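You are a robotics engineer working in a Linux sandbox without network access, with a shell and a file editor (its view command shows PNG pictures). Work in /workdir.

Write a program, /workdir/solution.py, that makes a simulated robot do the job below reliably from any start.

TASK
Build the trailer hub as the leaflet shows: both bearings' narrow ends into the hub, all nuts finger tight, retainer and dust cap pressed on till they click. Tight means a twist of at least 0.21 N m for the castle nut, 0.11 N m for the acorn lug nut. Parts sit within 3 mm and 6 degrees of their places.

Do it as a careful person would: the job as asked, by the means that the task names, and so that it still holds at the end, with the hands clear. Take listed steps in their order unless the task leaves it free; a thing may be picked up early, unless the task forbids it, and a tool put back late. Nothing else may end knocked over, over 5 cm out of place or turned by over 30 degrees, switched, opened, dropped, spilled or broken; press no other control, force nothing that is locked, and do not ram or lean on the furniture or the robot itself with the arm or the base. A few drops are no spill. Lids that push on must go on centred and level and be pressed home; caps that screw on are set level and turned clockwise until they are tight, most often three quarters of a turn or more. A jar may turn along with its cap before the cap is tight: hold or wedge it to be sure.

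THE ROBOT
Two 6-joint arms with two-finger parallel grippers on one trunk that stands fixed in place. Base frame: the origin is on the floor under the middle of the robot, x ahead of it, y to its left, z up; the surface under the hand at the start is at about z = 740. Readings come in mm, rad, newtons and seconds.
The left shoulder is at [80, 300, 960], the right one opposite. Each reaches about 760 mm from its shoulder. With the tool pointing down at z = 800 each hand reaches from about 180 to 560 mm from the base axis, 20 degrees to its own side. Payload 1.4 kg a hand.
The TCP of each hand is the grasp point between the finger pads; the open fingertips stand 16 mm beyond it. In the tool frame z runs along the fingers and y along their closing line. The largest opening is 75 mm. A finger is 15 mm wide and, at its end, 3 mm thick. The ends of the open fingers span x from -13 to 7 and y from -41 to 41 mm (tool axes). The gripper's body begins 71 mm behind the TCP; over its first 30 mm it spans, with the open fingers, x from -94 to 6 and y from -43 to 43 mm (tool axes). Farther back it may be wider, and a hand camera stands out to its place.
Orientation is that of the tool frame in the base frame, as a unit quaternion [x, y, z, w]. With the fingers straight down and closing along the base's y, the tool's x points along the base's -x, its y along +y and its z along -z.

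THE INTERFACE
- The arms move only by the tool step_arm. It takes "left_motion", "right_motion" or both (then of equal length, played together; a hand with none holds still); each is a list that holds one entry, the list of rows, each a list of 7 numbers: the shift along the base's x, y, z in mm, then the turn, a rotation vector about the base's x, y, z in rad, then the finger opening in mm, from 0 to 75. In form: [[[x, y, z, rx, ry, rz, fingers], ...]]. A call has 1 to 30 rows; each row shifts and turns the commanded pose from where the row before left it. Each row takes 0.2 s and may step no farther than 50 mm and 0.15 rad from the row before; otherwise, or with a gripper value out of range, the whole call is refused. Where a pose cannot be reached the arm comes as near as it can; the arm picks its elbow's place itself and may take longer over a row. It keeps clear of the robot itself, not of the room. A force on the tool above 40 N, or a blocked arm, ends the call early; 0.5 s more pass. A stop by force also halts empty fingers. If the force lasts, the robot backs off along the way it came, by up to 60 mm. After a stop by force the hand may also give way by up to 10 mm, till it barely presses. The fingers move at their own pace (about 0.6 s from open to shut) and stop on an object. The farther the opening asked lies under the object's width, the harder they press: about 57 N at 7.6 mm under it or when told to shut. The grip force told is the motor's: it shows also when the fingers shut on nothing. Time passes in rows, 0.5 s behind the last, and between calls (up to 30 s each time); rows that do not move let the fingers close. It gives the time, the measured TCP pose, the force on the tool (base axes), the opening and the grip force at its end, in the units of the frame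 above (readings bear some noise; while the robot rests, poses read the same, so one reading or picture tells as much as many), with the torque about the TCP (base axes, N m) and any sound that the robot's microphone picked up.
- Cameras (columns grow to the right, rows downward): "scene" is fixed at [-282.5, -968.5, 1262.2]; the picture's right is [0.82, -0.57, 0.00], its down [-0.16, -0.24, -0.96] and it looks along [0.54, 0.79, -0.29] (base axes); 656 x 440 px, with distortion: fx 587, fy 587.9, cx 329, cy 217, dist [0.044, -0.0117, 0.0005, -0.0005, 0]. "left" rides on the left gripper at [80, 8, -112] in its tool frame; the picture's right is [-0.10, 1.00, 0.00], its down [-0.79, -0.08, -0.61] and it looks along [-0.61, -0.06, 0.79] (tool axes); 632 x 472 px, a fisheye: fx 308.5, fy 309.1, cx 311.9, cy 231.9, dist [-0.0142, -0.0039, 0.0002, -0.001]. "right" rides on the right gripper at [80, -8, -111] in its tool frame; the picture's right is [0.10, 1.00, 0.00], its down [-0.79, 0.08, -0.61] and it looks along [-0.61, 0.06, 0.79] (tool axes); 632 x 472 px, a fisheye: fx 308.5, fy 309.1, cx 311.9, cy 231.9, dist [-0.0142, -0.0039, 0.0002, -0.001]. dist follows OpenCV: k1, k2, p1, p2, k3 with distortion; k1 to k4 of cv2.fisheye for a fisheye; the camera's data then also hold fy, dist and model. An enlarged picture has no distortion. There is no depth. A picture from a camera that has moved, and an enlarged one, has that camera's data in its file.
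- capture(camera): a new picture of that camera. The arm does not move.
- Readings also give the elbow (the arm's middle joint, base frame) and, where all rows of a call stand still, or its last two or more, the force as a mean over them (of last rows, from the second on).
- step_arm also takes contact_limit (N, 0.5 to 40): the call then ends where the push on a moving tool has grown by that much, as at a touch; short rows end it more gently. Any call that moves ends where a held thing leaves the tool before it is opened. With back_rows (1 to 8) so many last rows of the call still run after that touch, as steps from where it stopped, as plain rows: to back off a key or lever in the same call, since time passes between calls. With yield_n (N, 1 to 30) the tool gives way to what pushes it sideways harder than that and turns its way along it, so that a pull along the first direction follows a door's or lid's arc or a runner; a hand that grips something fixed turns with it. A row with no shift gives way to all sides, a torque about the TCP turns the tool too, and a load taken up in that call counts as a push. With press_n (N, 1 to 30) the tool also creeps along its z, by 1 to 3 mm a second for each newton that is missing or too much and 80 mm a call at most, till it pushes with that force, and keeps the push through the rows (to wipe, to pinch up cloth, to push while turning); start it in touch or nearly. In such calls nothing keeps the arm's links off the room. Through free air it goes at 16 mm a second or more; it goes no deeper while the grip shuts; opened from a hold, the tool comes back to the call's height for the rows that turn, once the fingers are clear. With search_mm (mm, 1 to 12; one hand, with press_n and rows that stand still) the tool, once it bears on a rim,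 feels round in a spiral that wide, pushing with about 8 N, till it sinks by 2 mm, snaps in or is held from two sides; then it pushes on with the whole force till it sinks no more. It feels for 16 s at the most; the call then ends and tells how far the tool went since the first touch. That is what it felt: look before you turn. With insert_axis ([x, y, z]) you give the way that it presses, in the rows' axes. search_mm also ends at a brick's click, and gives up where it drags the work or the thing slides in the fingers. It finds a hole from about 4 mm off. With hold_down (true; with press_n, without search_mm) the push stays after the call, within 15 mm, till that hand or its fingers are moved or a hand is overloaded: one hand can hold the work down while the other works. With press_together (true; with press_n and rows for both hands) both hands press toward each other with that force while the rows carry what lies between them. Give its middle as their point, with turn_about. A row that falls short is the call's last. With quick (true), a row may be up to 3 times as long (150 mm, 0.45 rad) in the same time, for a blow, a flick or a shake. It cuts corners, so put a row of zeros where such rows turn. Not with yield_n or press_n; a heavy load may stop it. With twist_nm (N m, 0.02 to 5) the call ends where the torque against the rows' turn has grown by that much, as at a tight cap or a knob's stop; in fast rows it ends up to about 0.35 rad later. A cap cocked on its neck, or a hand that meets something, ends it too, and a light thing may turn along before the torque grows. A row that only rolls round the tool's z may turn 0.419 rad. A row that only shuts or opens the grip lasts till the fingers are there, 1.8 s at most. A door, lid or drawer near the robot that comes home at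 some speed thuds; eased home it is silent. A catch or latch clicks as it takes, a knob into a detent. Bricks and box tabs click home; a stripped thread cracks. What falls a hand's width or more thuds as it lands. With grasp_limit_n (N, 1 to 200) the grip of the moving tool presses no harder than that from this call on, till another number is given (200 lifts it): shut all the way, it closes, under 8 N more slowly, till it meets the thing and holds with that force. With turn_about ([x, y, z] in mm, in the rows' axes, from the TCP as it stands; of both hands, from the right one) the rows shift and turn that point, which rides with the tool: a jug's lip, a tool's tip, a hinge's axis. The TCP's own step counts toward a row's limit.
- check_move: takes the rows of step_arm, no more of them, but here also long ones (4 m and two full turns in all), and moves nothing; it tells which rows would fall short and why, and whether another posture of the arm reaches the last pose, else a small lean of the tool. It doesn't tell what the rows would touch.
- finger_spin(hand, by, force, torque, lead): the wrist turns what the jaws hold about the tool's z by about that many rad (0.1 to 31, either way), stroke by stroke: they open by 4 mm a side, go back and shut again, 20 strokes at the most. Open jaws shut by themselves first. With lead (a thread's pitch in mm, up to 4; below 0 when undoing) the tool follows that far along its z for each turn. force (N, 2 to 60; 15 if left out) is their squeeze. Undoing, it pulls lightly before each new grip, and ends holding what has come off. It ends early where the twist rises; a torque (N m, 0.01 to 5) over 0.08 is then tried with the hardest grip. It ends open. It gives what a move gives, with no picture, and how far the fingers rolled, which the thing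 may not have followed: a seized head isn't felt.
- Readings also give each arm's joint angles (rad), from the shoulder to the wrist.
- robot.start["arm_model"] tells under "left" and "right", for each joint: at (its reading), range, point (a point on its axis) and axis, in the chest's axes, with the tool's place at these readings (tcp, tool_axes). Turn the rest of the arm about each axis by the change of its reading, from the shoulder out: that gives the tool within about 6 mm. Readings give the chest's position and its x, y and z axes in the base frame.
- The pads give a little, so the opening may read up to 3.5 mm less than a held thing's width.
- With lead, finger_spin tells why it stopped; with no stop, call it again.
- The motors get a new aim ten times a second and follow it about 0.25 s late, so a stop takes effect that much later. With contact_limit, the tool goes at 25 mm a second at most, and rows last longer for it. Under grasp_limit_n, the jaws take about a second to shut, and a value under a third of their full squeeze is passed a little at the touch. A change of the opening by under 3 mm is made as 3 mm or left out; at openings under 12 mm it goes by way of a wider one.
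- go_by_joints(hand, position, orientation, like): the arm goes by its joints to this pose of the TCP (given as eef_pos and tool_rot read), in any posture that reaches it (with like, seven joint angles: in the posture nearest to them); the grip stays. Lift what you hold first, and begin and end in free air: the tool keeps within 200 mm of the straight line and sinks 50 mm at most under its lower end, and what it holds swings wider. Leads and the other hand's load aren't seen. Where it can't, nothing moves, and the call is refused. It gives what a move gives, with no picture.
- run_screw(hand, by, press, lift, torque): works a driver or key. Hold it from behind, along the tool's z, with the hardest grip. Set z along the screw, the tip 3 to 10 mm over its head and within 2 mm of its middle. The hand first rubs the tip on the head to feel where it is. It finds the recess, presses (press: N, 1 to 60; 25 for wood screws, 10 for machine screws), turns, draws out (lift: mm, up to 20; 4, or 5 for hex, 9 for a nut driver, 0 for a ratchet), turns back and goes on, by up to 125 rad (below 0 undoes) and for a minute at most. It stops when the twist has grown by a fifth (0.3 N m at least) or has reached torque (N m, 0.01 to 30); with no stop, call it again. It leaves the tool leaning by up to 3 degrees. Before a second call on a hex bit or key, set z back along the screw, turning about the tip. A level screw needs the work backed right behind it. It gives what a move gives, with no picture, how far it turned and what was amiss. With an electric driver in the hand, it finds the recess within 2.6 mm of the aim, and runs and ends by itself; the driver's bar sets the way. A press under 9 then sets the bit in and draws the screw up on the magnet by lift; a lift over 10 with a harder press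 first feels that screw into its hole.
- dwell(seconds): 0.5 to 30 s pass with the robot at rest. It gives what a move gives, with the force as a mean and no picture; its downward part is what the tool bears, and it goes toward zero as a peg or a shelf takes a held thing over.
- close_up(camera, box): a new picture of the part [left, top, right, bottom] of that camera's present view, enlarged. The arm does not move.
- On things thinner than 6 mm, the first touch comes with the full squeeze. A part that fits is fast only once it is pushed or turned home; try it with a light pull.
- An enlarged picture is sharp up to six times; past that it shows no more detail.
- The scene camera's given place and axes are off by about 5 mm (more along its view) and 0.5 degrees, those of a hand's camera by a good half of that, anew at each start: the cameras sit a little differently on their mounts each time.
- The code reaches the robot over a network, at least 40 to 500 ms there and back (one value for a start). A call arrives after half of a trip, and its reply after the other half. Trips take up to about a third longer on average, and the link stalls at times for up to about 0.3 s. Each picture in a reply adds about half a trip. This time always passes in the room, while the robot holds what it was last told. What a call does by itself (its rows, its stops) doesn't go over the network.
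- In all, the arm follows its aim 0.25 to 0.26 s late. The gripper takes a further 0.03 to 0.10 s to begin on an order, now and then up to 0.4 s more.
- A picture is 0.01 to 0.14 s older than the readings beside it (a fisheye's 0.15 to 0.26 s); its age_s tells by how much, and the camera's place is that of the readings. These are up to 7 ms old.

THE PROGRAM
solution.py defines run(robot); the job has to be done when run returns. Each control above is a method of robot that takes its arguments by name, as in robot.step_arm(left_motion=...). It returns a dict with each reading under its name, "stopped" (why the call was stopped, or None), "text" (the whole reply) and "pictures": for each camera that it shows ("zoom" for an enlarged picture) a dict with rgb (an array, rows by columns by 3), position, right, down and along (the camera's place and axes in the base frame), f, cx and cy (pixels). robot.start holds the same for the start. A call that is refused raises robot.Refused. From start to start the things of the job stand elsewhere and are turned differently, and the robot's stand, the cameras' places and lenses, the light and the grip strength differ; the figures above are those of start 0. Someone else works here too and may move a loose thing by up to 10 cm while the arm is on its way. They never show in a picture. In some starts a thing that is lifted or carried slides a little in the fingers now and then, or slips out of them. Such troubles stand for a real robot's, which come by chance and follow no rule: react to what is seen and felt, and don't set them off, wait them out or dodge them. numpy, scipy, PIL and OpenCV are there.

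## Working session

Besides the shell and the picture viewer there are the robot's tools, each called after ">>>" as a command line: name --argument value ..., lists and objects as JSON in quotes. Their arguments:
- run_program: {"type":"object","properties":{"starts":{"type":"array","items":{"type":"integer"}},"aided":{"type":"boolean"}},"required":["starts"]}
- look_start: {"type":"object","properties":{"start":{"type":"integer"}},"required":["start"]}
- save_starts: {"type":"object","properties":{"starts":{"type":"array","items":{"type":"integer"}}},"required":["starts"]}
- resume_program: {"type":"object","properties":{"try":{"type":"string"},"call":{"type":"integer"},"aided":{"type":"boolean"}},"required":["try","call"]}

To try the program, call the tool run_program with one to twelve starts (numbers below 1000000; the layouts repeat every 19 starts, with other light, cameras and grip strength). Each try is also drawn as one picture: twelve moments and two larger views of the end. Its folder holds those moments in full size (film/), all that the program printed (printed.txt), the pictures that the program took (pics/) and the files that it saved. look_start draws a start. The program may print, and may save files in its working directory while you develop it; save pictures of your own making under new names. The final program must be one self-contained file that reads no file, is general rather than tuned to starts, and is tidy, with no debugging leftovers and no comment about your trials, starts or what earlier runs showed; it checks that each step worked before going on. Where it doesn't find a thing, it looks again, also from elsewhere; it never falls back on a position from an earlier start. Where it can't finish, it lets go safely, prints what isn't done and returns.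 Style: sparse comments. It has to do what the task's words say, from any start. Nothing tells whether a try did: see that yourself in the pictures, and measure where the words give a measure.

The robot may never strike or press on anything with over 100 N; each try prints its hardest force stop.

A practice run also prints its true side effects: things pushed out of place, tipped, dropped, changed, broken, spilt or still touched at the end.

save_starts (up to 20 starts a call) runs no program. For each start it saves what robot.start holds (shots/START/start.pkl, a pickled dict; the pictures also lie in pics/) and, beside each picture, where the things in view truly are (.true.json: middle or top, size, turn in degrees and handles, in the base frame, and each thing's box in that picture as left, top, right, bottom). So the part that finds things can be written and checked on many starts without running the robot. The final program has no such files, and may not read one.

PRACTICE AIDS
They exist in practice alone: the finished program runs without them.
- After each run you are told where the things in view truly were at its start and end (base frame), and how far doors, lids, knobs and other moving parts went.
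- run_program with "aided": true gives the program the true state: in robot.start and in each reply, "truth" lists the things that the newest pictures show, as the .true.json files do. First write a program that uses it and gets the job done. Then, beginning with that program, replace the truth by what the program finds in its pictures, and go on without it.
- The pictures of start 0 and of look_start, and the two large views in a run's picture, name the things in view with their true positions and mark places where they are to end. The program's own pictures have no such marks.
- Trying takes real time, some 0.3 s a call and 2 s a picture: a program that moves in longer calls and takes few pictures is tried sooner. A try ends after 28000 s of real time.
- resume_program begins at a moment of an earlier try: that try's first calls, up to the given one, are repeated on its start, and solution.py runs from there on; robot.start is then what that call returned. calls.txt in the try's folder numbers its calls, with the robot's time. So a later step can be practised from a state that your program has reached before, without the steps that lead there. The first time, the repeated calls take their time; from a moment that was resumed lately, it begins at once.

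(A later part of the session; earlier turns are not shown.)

View /tmp/m.png

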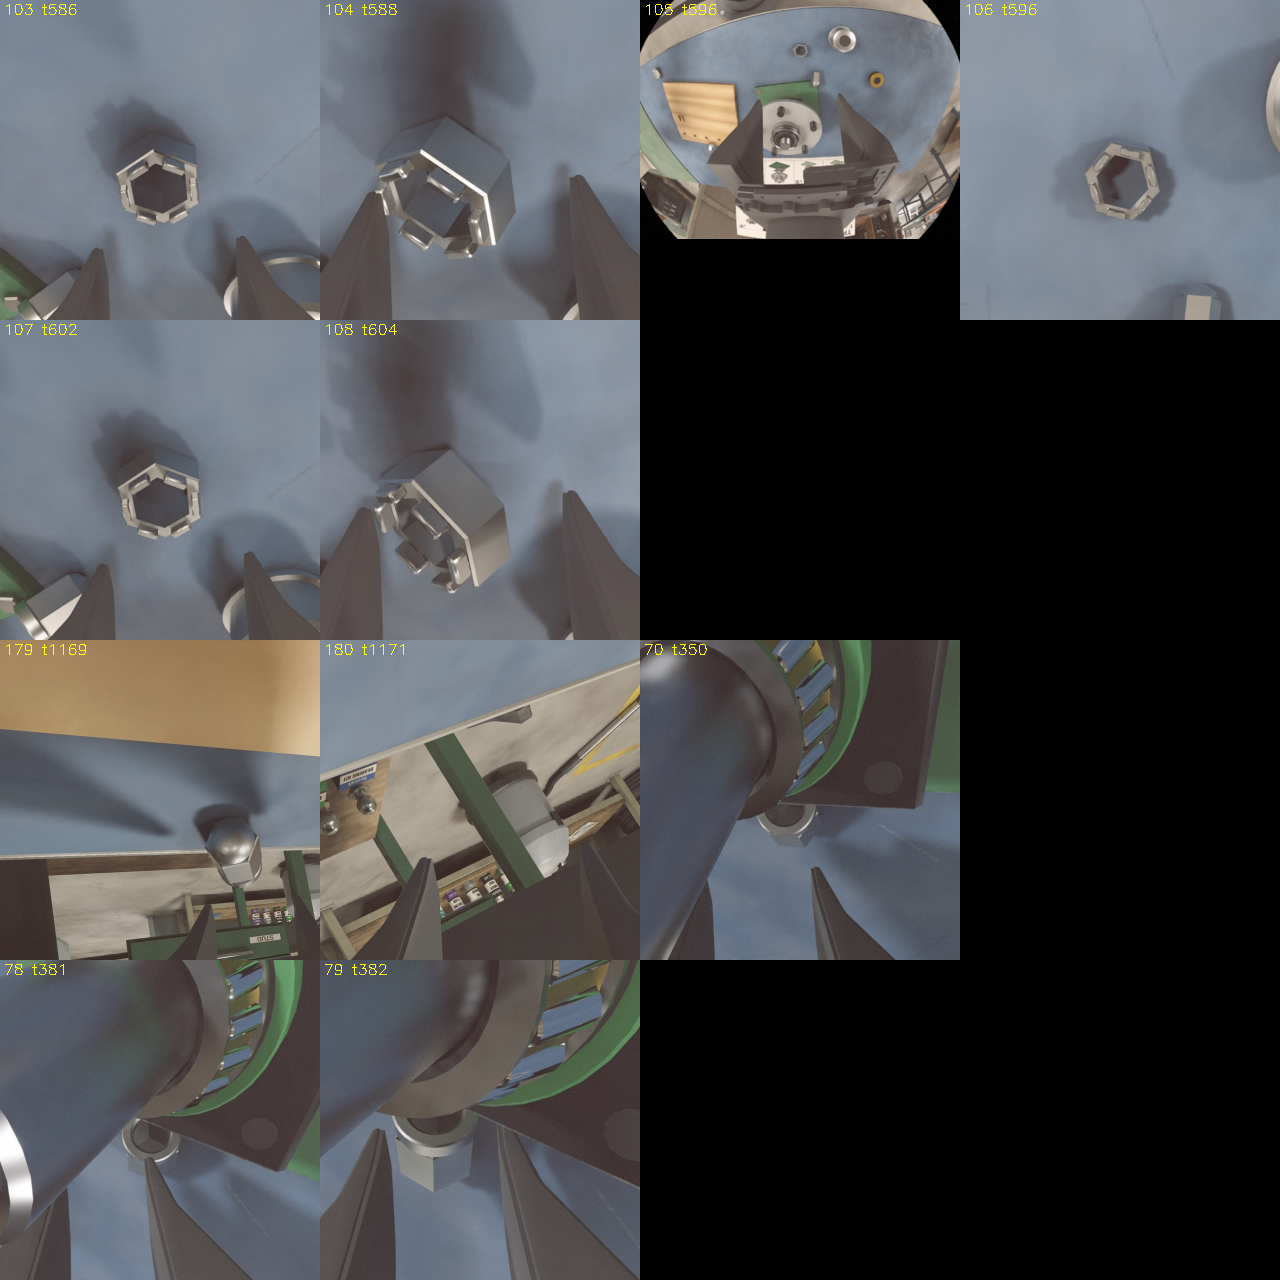

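```bash
cd /workdir; wc -l src/*; cat src/4_arm*
```

```text
    79 src/1_geometry.py
   172 src/2_shapes.py
   156 src/3_pictures.py
   279 src/4_arm.py
   119 src/5_room.py
    91 src/6_job.py
   415 src/6b_survey.py
   319 src/7_skills.py
   363 src/8_fit.py
   259 src/9_run.py
  2252 total
# ---------------------------------------------------------------- arms

DOWN = np.diag([-1.0, 1, -1])
PINCH = np.array([2.0, 0, 11])
LOWEST = np.array([-2.58, -1.53, 0.04, -1.53, 0.04, -2.05])
HIGHEST = np.array([3.01, 2.05, 3.05, 1.53, 3.10, 2.05])
EASY = np.maximum(LOWEST, [-9, -0.65, 0.42, -9, 0.3, -9]), np.minimum(HIGHEST, [9, 9, 9, 9, 2.84, 9])
STIFFNESS = np.array([75, 75, 75, 20, 10, 10])
SAG = np.array([0, 2, 3, 0, 0, 0]) / 1000
LINKS = np.array([[0, 0, 0], [20, 0, 0], [0, 0, 264], [245, 0, 60], [74, 0, 0], [0, 0, 0]])
AXES = (2, 1, 1, 1, 2, 0)
PARKED = np.array([-0.5, -0.35, 1.6, 0.9, 1.57, 0])


class Trouble(Exception):
    """A step did not go as meant and has to be taken up anew."""


def about(axis, a):
    R, i, j = np.zeros(np.shape(a) + (3, 3)), (axis + 1) % 3, (axis + 2) % 3
    R[..., axis, axis], R[..., j, i], R[..., i, j] = 1, np.sin(a), -np.sin(a)
    R[..., i, i] = R[..., j, j] = np.cos(a)
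    return R


def shoulder(side):
    return np.array([60, 300 * side, 960.0])


def senses(side):
    return np.array([-side, 1, 1, 1, side, -side])


def frames(side, q):
    """The place and axes of each joint and, last, of the tool; q may hold many postures."""
    turns = (q - np.array([0, 0, 1, 0, 1, 0]) * np.pi / 2) * senses(side)
    chain = [(shoulder(side), np.eye(3))]
    for k, (link, axis) in enumerate(zip(LINKS, AXES)):
        p, R = chain[-1]
        chain.append((p + R @ link, R @ about(axis, turns[..., k])))
    p, R = chain[-1]
    return chain[1:] + [(p + R @ [166.3, 0, -44], R @ about(1, np.pi / 2))]


def forward(side, q):
    return Pose(*frames(side, q)[-1])


def jacobian(side, q, point):
    joints = frames(side, q)[:6]
    axes = np.array([R[:, axis] * sense for (_, R), axis, sense in zip(joints, AXES, senses(side))])
    return np.hstack([np.cross(axes, point - np.array([p for p, _ in joints])), axes]).T


def friction(side, q):
    """How far each joint lags behind its aim; the more, the more of the gripper's weight it bears."""
    lever = abs(jacobian(side, q, forward(side, q) @ [-40, 0, -100])[2])
    return ([5.3, 0, 12, 9.8, 7.3, 9.4] + lever * [0, 0.054, 0.016, 0.07, 0.3, 0]) / 1000


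def inverse(side, pose):
    """The joint angles for a tool pose; out of reach, the elbow's angle falls below its range."""
    w = pose @ [-44, 0, -166.3] - shoulder(side)
    yaw = math.atan2(w[1], w[0])
    M = about(2, -yaw) @ pose.R @ about(1, -np.pi / 2)
    pitch = math.atan2(-M[2, 0], M[0, 0])
    x, z = math.hypot(w[0], w[1]) - 20 - 74 * math.cos(pitch), w[2] + 74 * math.sin(pitch)
    forearm = math.hypot(245, 60)
    cos = (x * x + z * z - 264 ** 2 - forearm ** 2) / (2 * 264 * forearm)
    bend = math.acos(max(cos, -1)) if cos < 1 else -math.acosh(cos)
    lift = math.atan2(x, z) - math.atan2(forearm * math.sin(bend), 264 + forearm * math.cos(bend))
    elbow = bend + math.atan2(60, 245)
    return np.array([-side * yaw, lift, elbow, pitch - lift - elbow + np.pi / 2,
                     side * math.asin(np.clip(M[1, 0], -1, 1)) + np.pi / 2, -side * math.atan2(-M[1, 2], M[1, 1])])


def ease(q):
    """How far a posture is from the joints' stops, the stretched elbow and the folded wrist."""
    return np.minimum(q - EASY[0], EASY[1] - q).min(-1)


def tool_axes(heading, lean):
    """Pointing down and, by lean, out toward heading; the camera stays behind."""
    return about(2, heading) @ about(1, -lean) @ DOWN


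def between(a, b, step=25.0):
    d, r = b.p - a.p, rotvec(b.R @ a.R.T)
    n = int(max(np.linalg.norm(d) / step, np.linalg.norm(r) / 0.12)) + 1
    return [Pose(a.p + t * d, turn(t * r) @ a.R) for t in np.arange(1, n + 1) / n]


def camera_of(data):
    u, _, v = np.linalg.svd(np.array([data["right"], data["down"], data["along"]]).T)
    return Pose(data["position"], u @ v)


class Hand:
    """One arm with its gripper and camera. Its aims lead the joints by as much as friction holds them back."""

    def __init__(self, robot, name):
        self.robot, self.name, self.side = robot, name, 1 if name == "left" else -1
        self.reply, self.lens = robot.start, robot.start["pictures"][name]
        self.read = np.delete(self.reply[name + "_joint angles"], 2)
        self.offsets, self.local, self.trail = np.zeros(6), np.zeros(6), {1: np.zeros(6), -1: np.zeros(6)}
        self.mount = self.given = forward(self.side, self.read).inv @ camera_of(self.lens)
        self.aim, self.adrift = self.read, True
        self.opening, self.held, self.hold, self.clicked = 75.0, None, None, False

    @property
    def q(self):
        return self.read + self.offsets + self.local

    @property
    def pose(self):
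        return forward(self.side, self.q)

    @property
    def width(self):
        return self.reply[self.name + "_gripper_width"]

    @property
    def force(self):
        return np.array(self.reply[self.name + "_ft_force"])

    def torque(self, point):
        return self.reply[self.name + "_ft_torque"] + np.cross(self.pose.p - point, self.force) / 1000

    @property
    def part(self):
        return self.pose @ self.hold

    def register(self, seen, known):
        """Bend the joints' offsets, for the work at this spot, so that a point is seen where it is known to be."""
        self.local = self.local + np.linalg.solve(jacobian(self.side, self.q, seen), np.r_[known - seen, 0, 0, 0])

    def balanced(self, q, force=np.zeros(3), point=PINCH):
        """The aim at which the arm rests at a posture with its load, and bears on a point with a force."""
        tool = forward(self.side, q)
        torque = jacobian(self.side, q, tool @ point)[:3].T @ force
        if self.held:
            torque += jacobian(self.side, q, tool @ self.hold @ (self.held.kind.middle * Z))[2] * self.held.kind.weight
        return q - self.offsets - self.local - SAG + torque / 1000 / STIFFNESS

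    def call(self, control, **arguments):
        try:
            self.reply = getattr(self.robot, control)(**arguments)
        except self.robot.Refused as refusal:
            raise Trouble(str(refusal))
        self.read = np.delete(self.reply[self.name + "_joint angles"], 2)
        for sound in re.findall("snap|click|pop", "".join(re.findall("^heard.*", self.reply["text"], re.M))):
            self.clicked = sound != "pop"
        odd = [l for l in self.reply['text'].splitlines() if not l.startswith(('time_s', 'left_', 'right_', 'chest', 'truth', 'left joints allow', 'right joints allow'))]  #dev
        if odd: log('   !', odd)  #dev

    def send(self, aims, **options):
        rows, a, pace = [], forward(self.side, self.aim), 3 if options.get("quick") else 1
        before = self.read  #dev
        for aim in aims:
            b = forward(self.side, aim)
            d, r = b.p - a.p, rotvec(b.R @ a.R.T)
            n = int(max(np.linalg.norm(d) / 49, np.linalg.norm(r) / 0.148) / pace) + 1
            rows += [[*(d / n).tolist(), *(r / n).tolist(), float(self.opening)]] * n
            a = b
        for k in range(0, len(rows), 30):
            self.call("step_arm", **{self.name + "_motion": [rows[k:k + 30]]}, **options)
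            if self.reply["stopped"] or "short" in self.reply["text"]:
                self.aim, self.adrift = self.read, True
                raise Trouble(self.reply["stopped"] or "the arm fell short")
        import devtools; devtools.moved(self, before, aims)  #dev
        self.aim = np.array(aims[-1])

    def anchor(self):
        """In free air, make the commanded pose known again."""
        if self.adrift:
            aim = self.balanced(self.q)
            pose = forward(self.side, aim)
            with contextlib.suppress(Trouble):
                self.call("go_by_joints", hand=self.name, position=pose.p.tolist(),
                          orientation=Rotation.from_matrix(pose.R).as_quat().tolist(), like=np.insert(aim, 2, 0).tolist())
                self.aim, self.adrift = aim, False

    def lead(self, q, way):
        """How far the aims have to lie beyond a posture that each joint nears in a way from -1 to 1."""
        return way * friction(self.side, q) + abs(way) * np.where(way > 0, self.trail[1], self.trail[-1])

    def learn(self, q, way):
        """Note by how much the joints have missed a posture after a move through free air."""
        for sense, trail in self.trail.items():
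            trail += (way == sense) * 0.35 * np.clip(q - self.q, -0.01, 0.01) - (way == -sense) * trail / 2
            trail.clip(-0.02, 0.02, out=trail)

    def follow(self, postures, wait=0, rest=2, force=np.zeros(3), **options):
        last, way, aims = self.q, np.zeros(6), []
        for q in postures:
            moves = abs(q - last) > 0.0015
            way, last = np.where(moves, np.sign(q - last), way), np.where(moves, q, last)
            aims.append(np.clip(self.balanced(q, force) + self.lead(q, way), LOWEST, HIGHEST))
        self.send([self.aim, self.balanced(self.q)][:wait] + aims + aims[-1:] * rest, **options)
        if rest > 1 and not force.any():
            self.learn(postures[-1], way)

    def line(self, goal, step=25.0, **options):
        postures = [inverse(self.side, pose) for pose in between(self.pose, goal, step)]
        if ease(np.array(postures)).min() < -0.1:
            raise Trouble("out of reach")
        self.follow(postures, **options)

    def settle(self, goal, point=PINCH, weights=(1, 1, 0.5), rounds=5):
        """Trim the pose with as few joints as will do, for each that moves stops a little astray."""
        scale, extra = np.array([*weights, 45, 45, 25]), np.zeros(6)
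        for _ in range(rounds):
            pose = self.pose
            miss = scale * np.r_[goal @ point - pose @ point, rotvec(goal.R @ pose.R.T)]
            J = scale[:, None] * jacobian(self.side, self.q, pose @ point)
            best = (miss @ miss - 0.15, np.zeros(6))
            for used in itertools.product((0, 1), repeat=6):
                step = np.linalg.lstsq(J * used, miss, rcond=None)[0]
                scatter = (J * used * (0.0013 + 0.08 * abs(step))) ** 2
                best = min(best, (((miss - J @ step) ** 2).sum() + scatter.sum(), step), key=lambda b: b[0])
            step = best[1]
            log('   settle', miss, step * 1e3)  #dev
            if abs(step).max() < 1e-6:
                return
            q = self.q + step
            way = np.sign(step) * (abs(step) > 0.002)
            self.send([self.balanced(q) + extra + self.lead(q, np.tanh(step / 0.002))] * 2)
            extra = np.clip(extra + abs(way) * 0.4 * (q - self.q), -0.012, 0.012)
            self.learn(q, way)

    def push(self, force, point):
        """Bear down on something with a force."""
        give = np.linalg.solve(jacobian(self.side, self.q, self.pose @ point), np.r_[-Z, 0, 0, 0])
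        start, end = self.aim, self.balanced(self.q, -force * Z, point) + friction(self.side, self.q) * np.tanh(give / 0.0007)
        self.send([(start + end) / 2, end, end, end])

    def drift(self, point):
        """How a point of the tool moves, and the tool turns, for each mm that the shoulder alone lowers it."""
        column = jacobian(self.side, self.q, self.pose @ point)[:, 1]
        return column / -column[2]

    def dip(self, depth, point, force=2.0):
        """Go down by the shoulder alone, so that no other joint strays."""
        joint = np.eye(6)[1]
        step = joint * depth / -jacobian(self.side, self.q, self.pose @ point)[2, 1]
        lead = self.lead(self.q, joint) + joint * 0.001
        self.send([self.balanced(self.q + share * step, -force * Z, point) + lead for share in (0.5, 1, 1, 1)])

    def relax(self):
        self.send([self.balanced(self.q)])

    def grip(self, opening, squeeze=200):
        self.opening = float(np.clip(opening, 0, 75))
        self.send([self.aim] * 3, grasp_limit_n=squeeze)

    @property
    def eye(self):
        return self.pose @ self.mount

    def look(self, *spots):
        """A picture: the whole view, or enlarged to take in the spots (point, radius)."""
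        if spots:
            view, corners = Picture(self.lens, self.eye), []
            for point, radius in spots:
                half = view.f[0] * radius / np.linalg.norm(point - view.pose.p)
                corners += [view.project(point) + half, view.project(point) - half]
            size = np.array(view.rgb.shape[1::-1])
            low = np.clip(np.min(corners, 0), 0, size - 60)
            box = [*low, *np.clip(np.max(corners, 0), low + 60, size)]
        if spots and max(box[2] - box[0], box[3] - box[1]) < 380:
            reply = self.robot.close_up(camera=self.name, box=[int(b) for b in box])
        else:
            reply = self.robot.capture(camera=self.name)
        data = reply["pictures"].get("zoom") or reply["pictures"][self.name]
        self.read = inverse(self.side, camera_of(data) @ self.given.inv)
        import devtools; devtools.keep(dict(data=data, side=self.side, read=self.read, offsets=self.offsets + self.local, mount=(self.mount.p, self.mount.R), width=self.width, truth=reply.get('truth'), t=self.reply['time_s'])); self.truth = reply.get('truth')  #dev
        return Picture(data, self.eye)
```

```bash
cd /workdir; cat src/7_skills*
```

```text
# ---------------------------------------------------------------- taking and setting down

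LEANS = np.r_[-175:180:10, -90, 0, 90, 180] * DEGREE
Grasp = collections.namedtuple("Grasp", "cost tool gape")


class Missing(Trouble):
    """A thing is not where it was believed to be."""

    def __init__(self, thing):
        super().__init__("cannot find the " + thing.kind.name)
        self.thing = thing


class Blocked(Trouble):
    """No hand can get at a thing."""


def endwise(hold):
    return abs(hold.axis[1]) > 0.7


def lean_of(hold):
    """How far the tool leans from the axis of what it holds, in whole steps of five degrees."""
    return 180 if endwise(hold) else 5 * round(math.atan2(-hold.axis[0], -hold.axis[2]) / DEGREE / 5)


def cheapest(grasps):
    best = min(grasps, key=lambda grasp: grasp.cost, default=None)
    if best is None:
        raise Trouble("no free grasp")
    return best


def comfort(postures):
    return 0.4 * abs(postures[0][5]) + 4 * max(0, 0.35 - ease(postures).min())


class Handling(Survey):
    @staticmethod
    def pinches(thing, suits):
        """The ways to pinch a thing with the jaws square to it, as (cost, tool axes, point, width)."""
        kind, axis = thing.kind, thing.pose.axis
        lying, level = abs(axis[2]) < 0.6, kind.posed(thing.centre, axis).R
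        frame, step = (thing.pose.R, 60) if kind.sides == 6 and not lying else (level, 20)
        width = 2 * kind.radius if lying and kind.sides == 6 else kind.width
        places = (20, 14, 25) if kind is lug and lying else (kind.pinch,)
        for lean, spin in itertools.product(LEANS, range(0, 360, step)):
            if suits(round(lean / DEGREE)):
                R = frame @ tool_axes(spin * DEGREE, lean)
                if R[2, 2] < -0.55 and abs(R[2, 1]) < (0.4 if lying else 0.65):
                    for place in places:
                        yield 2 * abs(R[2, 1]) * (1 + 2 * lying) + 0.6 * (place != places[0]), R, thing.pose @ (place * Z), width
        if kind is lug and lying and suits(180):
            for lean, spin in itertools.product(np.arange(-50, 51, 10) * DEGREE, (-np.pi / 2, np.pi / 2)):
                yield 3, level @ about(1, -np.pi / 2) @ tool_axes(spin, lean), thing.centre, kind.height

    def flat(self, thing):
        """Whether a thing is so thin and low that the fingertips have to touch down beside it."""
        return thing.kind is washer and thing.pose.axis[2] > 0.6 and thing.pose.p[2] < self.ground(thing.centre, False) + 4

    def grasps(self, hand, thing, suits=lambda lean: True):
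        """The free grasps of a thing; the fingers open less wide and go less deep where there is little room."""
        flat = self.flat(thing)
        floor, found = self.ground(thing.centre, False) + (0.3 if flat else 1.8), []
        ways = [(cost, Pose(point - R @ PINCH, R), width) for cost, R, point, width in self.pinches(thing, suits)]
        ways = [way for way in ways if min(ease(inverse(hand.side, way[1].shifted(h * Z))) for h in (0, 45)) > 0.04]
        for extra, play, back in ((0, 14, 0), (1, 8, 0), (2.5, 6, 0 if flat else 2.5)):
            left = []
            for width in {way[2] for way in ways}:
                gape, group = min(75.0, width + play), [way for way in ways if way[2] == width]
                tips = gripper_balls(hand.side, gape)[:12]
                tools = [tool.shifted(-back * tool.axis) for _, tool, _ in group]
                tools = [tool.shifted(-np.clip((floor - ((tool @ tips[:, :3])[:, 2] - tips[:, 3]).min()) / -tool.axis[2], 0, 8 - back)
                                      * (tool.axis if abs(tool.R[2, 1]) > 0.2 else Z * tool.axis[2])) for tool in tools]
                postures = np.array([[inverse(hand.side, tool.shifted(h * Z)) for h in (0, 10, 25, 45)] for tool in tools])
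                rooms = self.room(hand, postures.reshape(-1, 6), gape, [thing], laden=False).reshape(-1, 4)
                for way, tool, q, room in zip(group, tools, postures, rooms):
                    if room[0] > 0.2 and room[1:].min() > 1.2:
                        cost = way[0] + extra + comfort(q) + 0.25 * max(0, 9 - room[1:].min())
                        found.append(Grasp(cost + self.random.uniform(0, self.setbacks), tool, gape))
                    elif room.min() > -8:
                        left.append(way)
            ways = left
        return found

    def see(self, hand, thing, reach, picture=None, others=()):
        """The pose of a thing that lies within reach mm of its believed place."""
        kind = thing.kind
        picture = picture or hand.look((thing.centre, kind.span + reach + 10))
        ray = unit(thing.centre - picture.pose.p)
        poses, tilt = kind.spins(thing.pose), angle(thing.pose.axis, Z)
        if abs(thing.pose.axis[2]) < 0.6:
            poses += [thing.pose.turned(about(2, a), thing.centre) for a in (-0.2, 0.2, *(np.pi,) * (reach > 8))]
        elif 0.07 < tilt < 1:
            poses += kind.spins(thing.pose.turned(swing(thing.pose.axis, Z), thing.centre))
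        guesses = [pose.shifted(ray * depth) for pose in poses for depth in ((0, -8, 8) if reach > 8 else (0,))]
        others = self.screens(hand) + list(others) + ([(STAND[4:5], self.stand.pose)] if self.on_spindle(thing.centre) else [])
        pose, score = locate(picture, kind, guesses, reach, (4, 0.06), others, tries=5 if reach > 8 else 3)
        log('  see', kind.name, pose and (pose.p - thing.pose.p, round(angle(pose.axis, Z) / DEGREE, 1)), score)  #dev
        if score < 0.4:
            raise Missing(thing)
        return kind.nearest(pose, thing.pose)

    def on_spindle(self, point):
        return np.linalg.norm((point - self.stand.pose.p)[:2]) < 22

    def feel(self, hand, picture, others=()):
        """Measure anew how the held thing sits in the fingers."""
        kind = hand.held.kind
        if kind is seal and hand.width < 45:
            kind = Kind(kind.name, [Squashed(SEAL[0], (0.99, hand.width / 50, 1))], 25, kind.height)
            across = unit(np.cross(hand.hold.axis, np.cross(Y, hand.hold.axis)))
            hand.hold = Pose(hand.hold.p, np.c_[np.cross(across, hand.hold.axis), across, hand.hold.axis])
        others, guess = [self.screens(hand)[0], *others], hand.part
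        pose, score = locate(picture, kind, kind.spins(guess) if kind is hub else [guess], 5, (3, 0.08), others)
        if score < 0.5:
            tipped = [guess.turned(turn(hand.pose.R[:, 1] * a), hand.pose @ PINCH) for a in np.arange(-0.6, 0.7, 0.15)]
            pose, score = max((pose, score), locate(picture, kind, tipped, 12, (3, 0.08), others), key=lambda fit: fit[1])
        if score < 0.3:
            raise Trouble("cannot make out the " + kind.name)
        hold = hand.pose.inv @ kind.nearest(pose, guess)
        log('  feel', kind.name, hold.p - hand.hold.p, rotvec(swing(hand.hold.axis, hold.axis)) / DEGREE, score, 'w', hand.width)  #dev
        hand.hold = hold

    @staticmethod
    def grasped(hand, kind):
        if kind is seal:
            return hand.reply[hand.name + "_gripper_force"] > 0.8
        return 0.8 * kind.width - 2 < hand.width < 2 * max(kind.radius, kind.middle) + 2

    def take(self, hand, thing, choices):
        """Pick a thing up by the best of the grasps that choices(thing) offers."""
        kind = thing.kind
        self.make_way(hand)
        grasp = cheapest(choices(thing))
        for _ in range(3):
            hand.opening = grasp.gape
            self.travel(hand, grasp.tool.shifted(45 * Z))
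            self.take_bearings(hand, thing, self.see(hand, thing, 24))
            before = grasp.tool
            grasp = cheapest(g._replace(cost=g.cost + 3 * angle(g.tool.R[:, 0], before.R[:, 0])) for g in choices(thing))
            if np.linalg.norm(rotvec(grasp.tool.R @ before.R.T)) < 0.4:
                break
        else:
            raise Trouble("no steady grasp")
        tool, hand.opening = grasp.tool, grasp.gape
        hold = tool.inv @ thing.pose
        hand.line(tool.shifted(14 * Z))
        seen = self.see(hand, thing, 7)
        if angle(seen.axis, thing.pose.axis) < 4 * DEGREE and abs(seen.axis[2]) > 0.6:
            seen = seen.turned(swing(seen.axis, thing.pose.axis), seen @ (kind.middle * Z))
        tool = seen @ hold.inv
        self.close_in(hand, tool, self.ground(thing.centre, False))
        if self.flat(thing):
            self.touch_down(hand, PINCH, 4)
        log('  gripping, miss', hand.pose.inv @ tool.p)  #dev
        hand.grip(34 if kind is seal else 0, 30 if kind is cap else 200)
        hand.held, hand.hold = thing, hand.pose.inv @ seen
        self.withdraw(hand)
        log('  lifted', kind.name, 'w', hand.width, hand.reply[hand.name + '_gripper_force'])  #dev
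        if not self.grasped(hand, kind):
            raise Trouble("missed the " + kind.name)
        self.feel(hand, hand.look((hand.part @ (kind.middle * Z), kind.span + 18)))

    @staticmethod
    def close_in(hand, tool, floor):
        """Bring the open fingers to a pose, trimming it while their tips are still clear of the floor."""
        tips = tool @ gripper_balls(hand.side, hand.opening)[:6, :3]
        hover = tool.shifted(-np.clip(floor + 5.5 - tips[:, 2].min(), 0, 4) * hand.drift(PINCH)[:3])
        for attempt in range(3):
            hand.line(hover.shifted((1 + attempt) * Z), step=6)
            hand.settle(hover, weights=(0.7, 0.7, 0.55), rounds=3)
            depth = (hand.pose @ PINCH - tool @ PINCH)[2] - 0.6
            if depth > 0.9:
                hand.dip(depth, PINCH, 0.5)
            miss = tool.inv @ (hand.pose @ PINCH) - PINCH
            log('  close in', depth, miss)  #dev
            if (abs(miss) < np.array([2.4, 2.6, 1.9]) + attempt / 2).all():
                break
        hand.relax()

    def withdraw(self, hand, rise=40):
        """Go straight up, and on till the fingers and what they hold are clear of the spindle."""
        low = hand.part.p if hand.held else hand.pose @ (16 * Z)
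        if self.on_spindle(low):
            rise = max(rise, TABLE + 164 - low[2])
        rise = max(np.arange(rise, 0, -5), key=lambda h: ease(inverse(hand.side, hand.pose.shifted(h * Z))) > -0.08)
        hand.line(hand.pose.shifted(rise * Z), step=12)

    def take_bearings(self, hand, thing, seen):
        """Make the hand's reckoning agree with the known place of a thing that it sees from near by."""
        kind, centre = thing.kind, seen @ (thing.kind.middle * Z)
        known = thing.centre.copy()
        if np.linalg.norm(centre[:2] - known[:2]) > 16:
            known[:2] = centre[:2]
        hand.register(centre, known)
        for level in (Z, -Z):
            if angle(seen.axis, level) < 4 * DEGREE:
                seen = seen.turned(swing(seen.axis, level), centre)
        thing.pose = seen.shifted(known - centre)

    @staticmethod
    def touch_down(hand, point, most, step=4.0):
        """Go down gently till something bears."""
        for _ in range(int(most / step) + 1):
            height = (hand.pose @ point)[2]
            hand.dip(step, point, 1.0)
            if height - (hand.pose @ point)[2] < 0.4 * step:
                break
        hand.relax()

    def let_go(self, hand, rise=45, play=9):
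        thing, hand.held = hand.held, None
        thing.pose = hand.pose @ hand.hold
        hand.grip(max(hand.width, thing.kind.width) + play)
        self.withdraw(hand, rise)

    def free_spots(self, thing):
        """Places with nothing near, on the bare table or the bare board."""
        spots = np.array([(x, y, self.ground(np.array([x, y, 0]))) for x in range(270, 560, 22) for y in range(-160, 520, 22)])
        solids = [s for s in self.solids(self.left, [thing]) if s[7] < TABLE + 130]
        reach, free = thing.kind.span + 20, []
        for spot in spots[np.linalg.norm(spots[:, :2] - self.stand.pose.p[:2], axis=1) > 125 + thing.kind.span]:
            ring = [(x, y, 0) for x, y in polygon(reach - 8, 8)] + spot
            higher = [s for s in solids if s[8] > spot[2] + 1]
            clear = min(gaps(np.array([[[*spot[:2], min(s[8], spot[2] + 60), 0]]]), [s])[0] for s in higher)
            on_mat = self.mat[tuple(cell_of(ring).round().astype(int).T)].all()
            if clear > reach and on_mat and all(self.ground(p) == spot[2] for p in ring):
                free.append((spot, clear))
        return free

    def setting(self, hand, hold, rest):
        """The best (cost, tool pose) to set a held thing down as rest lies, turned about its axis at will."""
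        kind, best = rest.kind, None
        lying, hold = abs(rest.pose.axis[2]) < 0.6, self.squared(hold)
        for spin in range(0, 360, 180 if lying and not endwise(hold) else 30):
            tool = kind.posed(rest.centre, rest.pose.axis, spin * DEGREE) @ hold.inv
            postures = np.array([inverse(hand.side, tool.shifted(h * Z)) for h in (2, 40)])
            cost = comfort(postures) + endwise(hold) * 2 * angle(tool.axis, -Z)
            if tool.R[2, 2] < -0.55 and ease(postures).min() > 0.05 and (not best or cost < best[0]):
                gape = 10 + (kind.height if endwise(hold) else kind.width)
                low, high = self.room(hand, postures, gape, [rest], laden=False)
                cost += max(0, -1 - low)
                if low > -8 and high > 10 and (not best or cost < best[0]):
                    best = cost, tool
        return best

    @staticmethod
    def squared(hold):
        """The same hold with the thing's y as near as can be to the closing line."""
        line = X if endwise(hold) else Y
        across = unit(line - hold.axis * (hold.axis @ line))
        return Pose(hold.p, np.c_[np.cross(across, hold.axis), across, hold.axis])

    def handiness(self, thing):
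        """How ill a thing lies for the left hand to take it from above; naught is best."""
        leans = [abs(lean_of(grasp.tool.inv @ thing.pose)) for grasp in self.grasps(self.left, thing, lambda lean: abs(lean) < 140)]
        return min(leans) / 20 if leans else 9 + np.linalg.norm(thing.centre - self.stand.centre) / 100

    def rests(self, thing, worth):
        """Free places for a thing, with ways for it to lie there, in the order of their worth."""
        kind, up, rests = thing.kind, thing.pose.axis[2], []
        spots = sorted(self.free_spots(thing), key=lambda free: self.random.uniform(0, 60) - min(free[1], 70)
                       + 0.4 * abs(np.linalg.norm(free[0][:2] - shoulder(1)[:2]) - 390)
                       + 0.25 * np.linalg.norm(free[0] - thing.centre))
        for k, (spot, _) in enumerate(spots[:24]):
            toward = bearing_of(shoulder(1) - spot) + (0, 1.3, 0, -1.3, 0, np.pi)[k % 6] + self.random.uniform(-0.6, 0.6)
            level = np.array([math.cos(toward), math.sin(toward), 0])
            for axis in [Z] if up > 0.6 and kind is not lug else [Z, level] if up > -0.6 or kind is lug else [level, -Z]:
                rest = Thing(kind, kind.posed(spot + kind.rise(axis) * Z, axis, np.pi / 6))
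                self.things[self.things.index(thing)] = rest
                rests.append((worth(rest) + len(rests) / 30, rest))
                self.things[self.things.index(rest)] = thing
        return sorted(rests, key=lambda rest: rest[0])

    def best_setting(self, hand, hold, rests):
        fits = ((value, self.setting(hand, hold, rest)) for value, rest in rests)
        found = list(itertools.islice(((value + fit[0], fit[1]) for value, fit in fits if fit), 3))
        return min(found, key=lambda fit: fit[0]) if found else None

    def restage(self, thing, worth):
        """Move a thing, with either hand, to a free place and a way of lying that worth(thing) rates best."""
        rests = self.rests(thing, worth)

        def choices(hand):
            settings, options = {}, []
            for grasp in self.grasps(hand, thing):
                hold = grasp.tool.inv @ thing.pose
                way = lean_of(hold), round(hold.axis[1])
                if way not in settings:
                    settings[way] = self.best_setting(hand, hold, rests)
                if settings[way]:
                    options.append(grasp._replace(cost=grasp.cost + settings[way][0] + angle(grasp.tool.axis, -Z)))
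            return options

        plans = [(cheapest(options).cost, hand) for hand in self.hands for options in [choices(hand)] if options]
        if not plans:
            raise Blocked("cannot get at the " + thing.kind.name)
        hand = min(plans, key=lambda plan: plan[0])[1]
        log('restage', thing.kind.name, thing.centre, [(round(float(c), 1), h.name) for c, h in plans], 'rests', np.array([r[0] for r in rests[:6]]))  #dev
        self.take(hand, thing, lambda _: choices(hand))
        self.put(hand, rests)

    def put(self, hand, rests):
        thing, plan = hand.held, self.best_setting(hand, hand.hold, rests)
        if not plan:
            raise Trouble("nowhere to put the " + thing.kind.name)
        tool = plan[1]
        self.travel(hand, tool.shifted(35 * Z))
        hand.line(tool.shifted(8 * Z), step=10)
        self.touch_down(hand, hand.hold.p, 24)
        self.let_go(hand)
        seen = self.see(hand, thing, 12)
        centre = seen @ (thing.kind.middle * Z)
        thing.pose = seen.shifted((self.ground(centre) + thing.kind.rise(seen.axis) - centre[2]) * Z)
        log('  put', thing.kind.name, thing.centre, thing.pose.axis)  #dev
```

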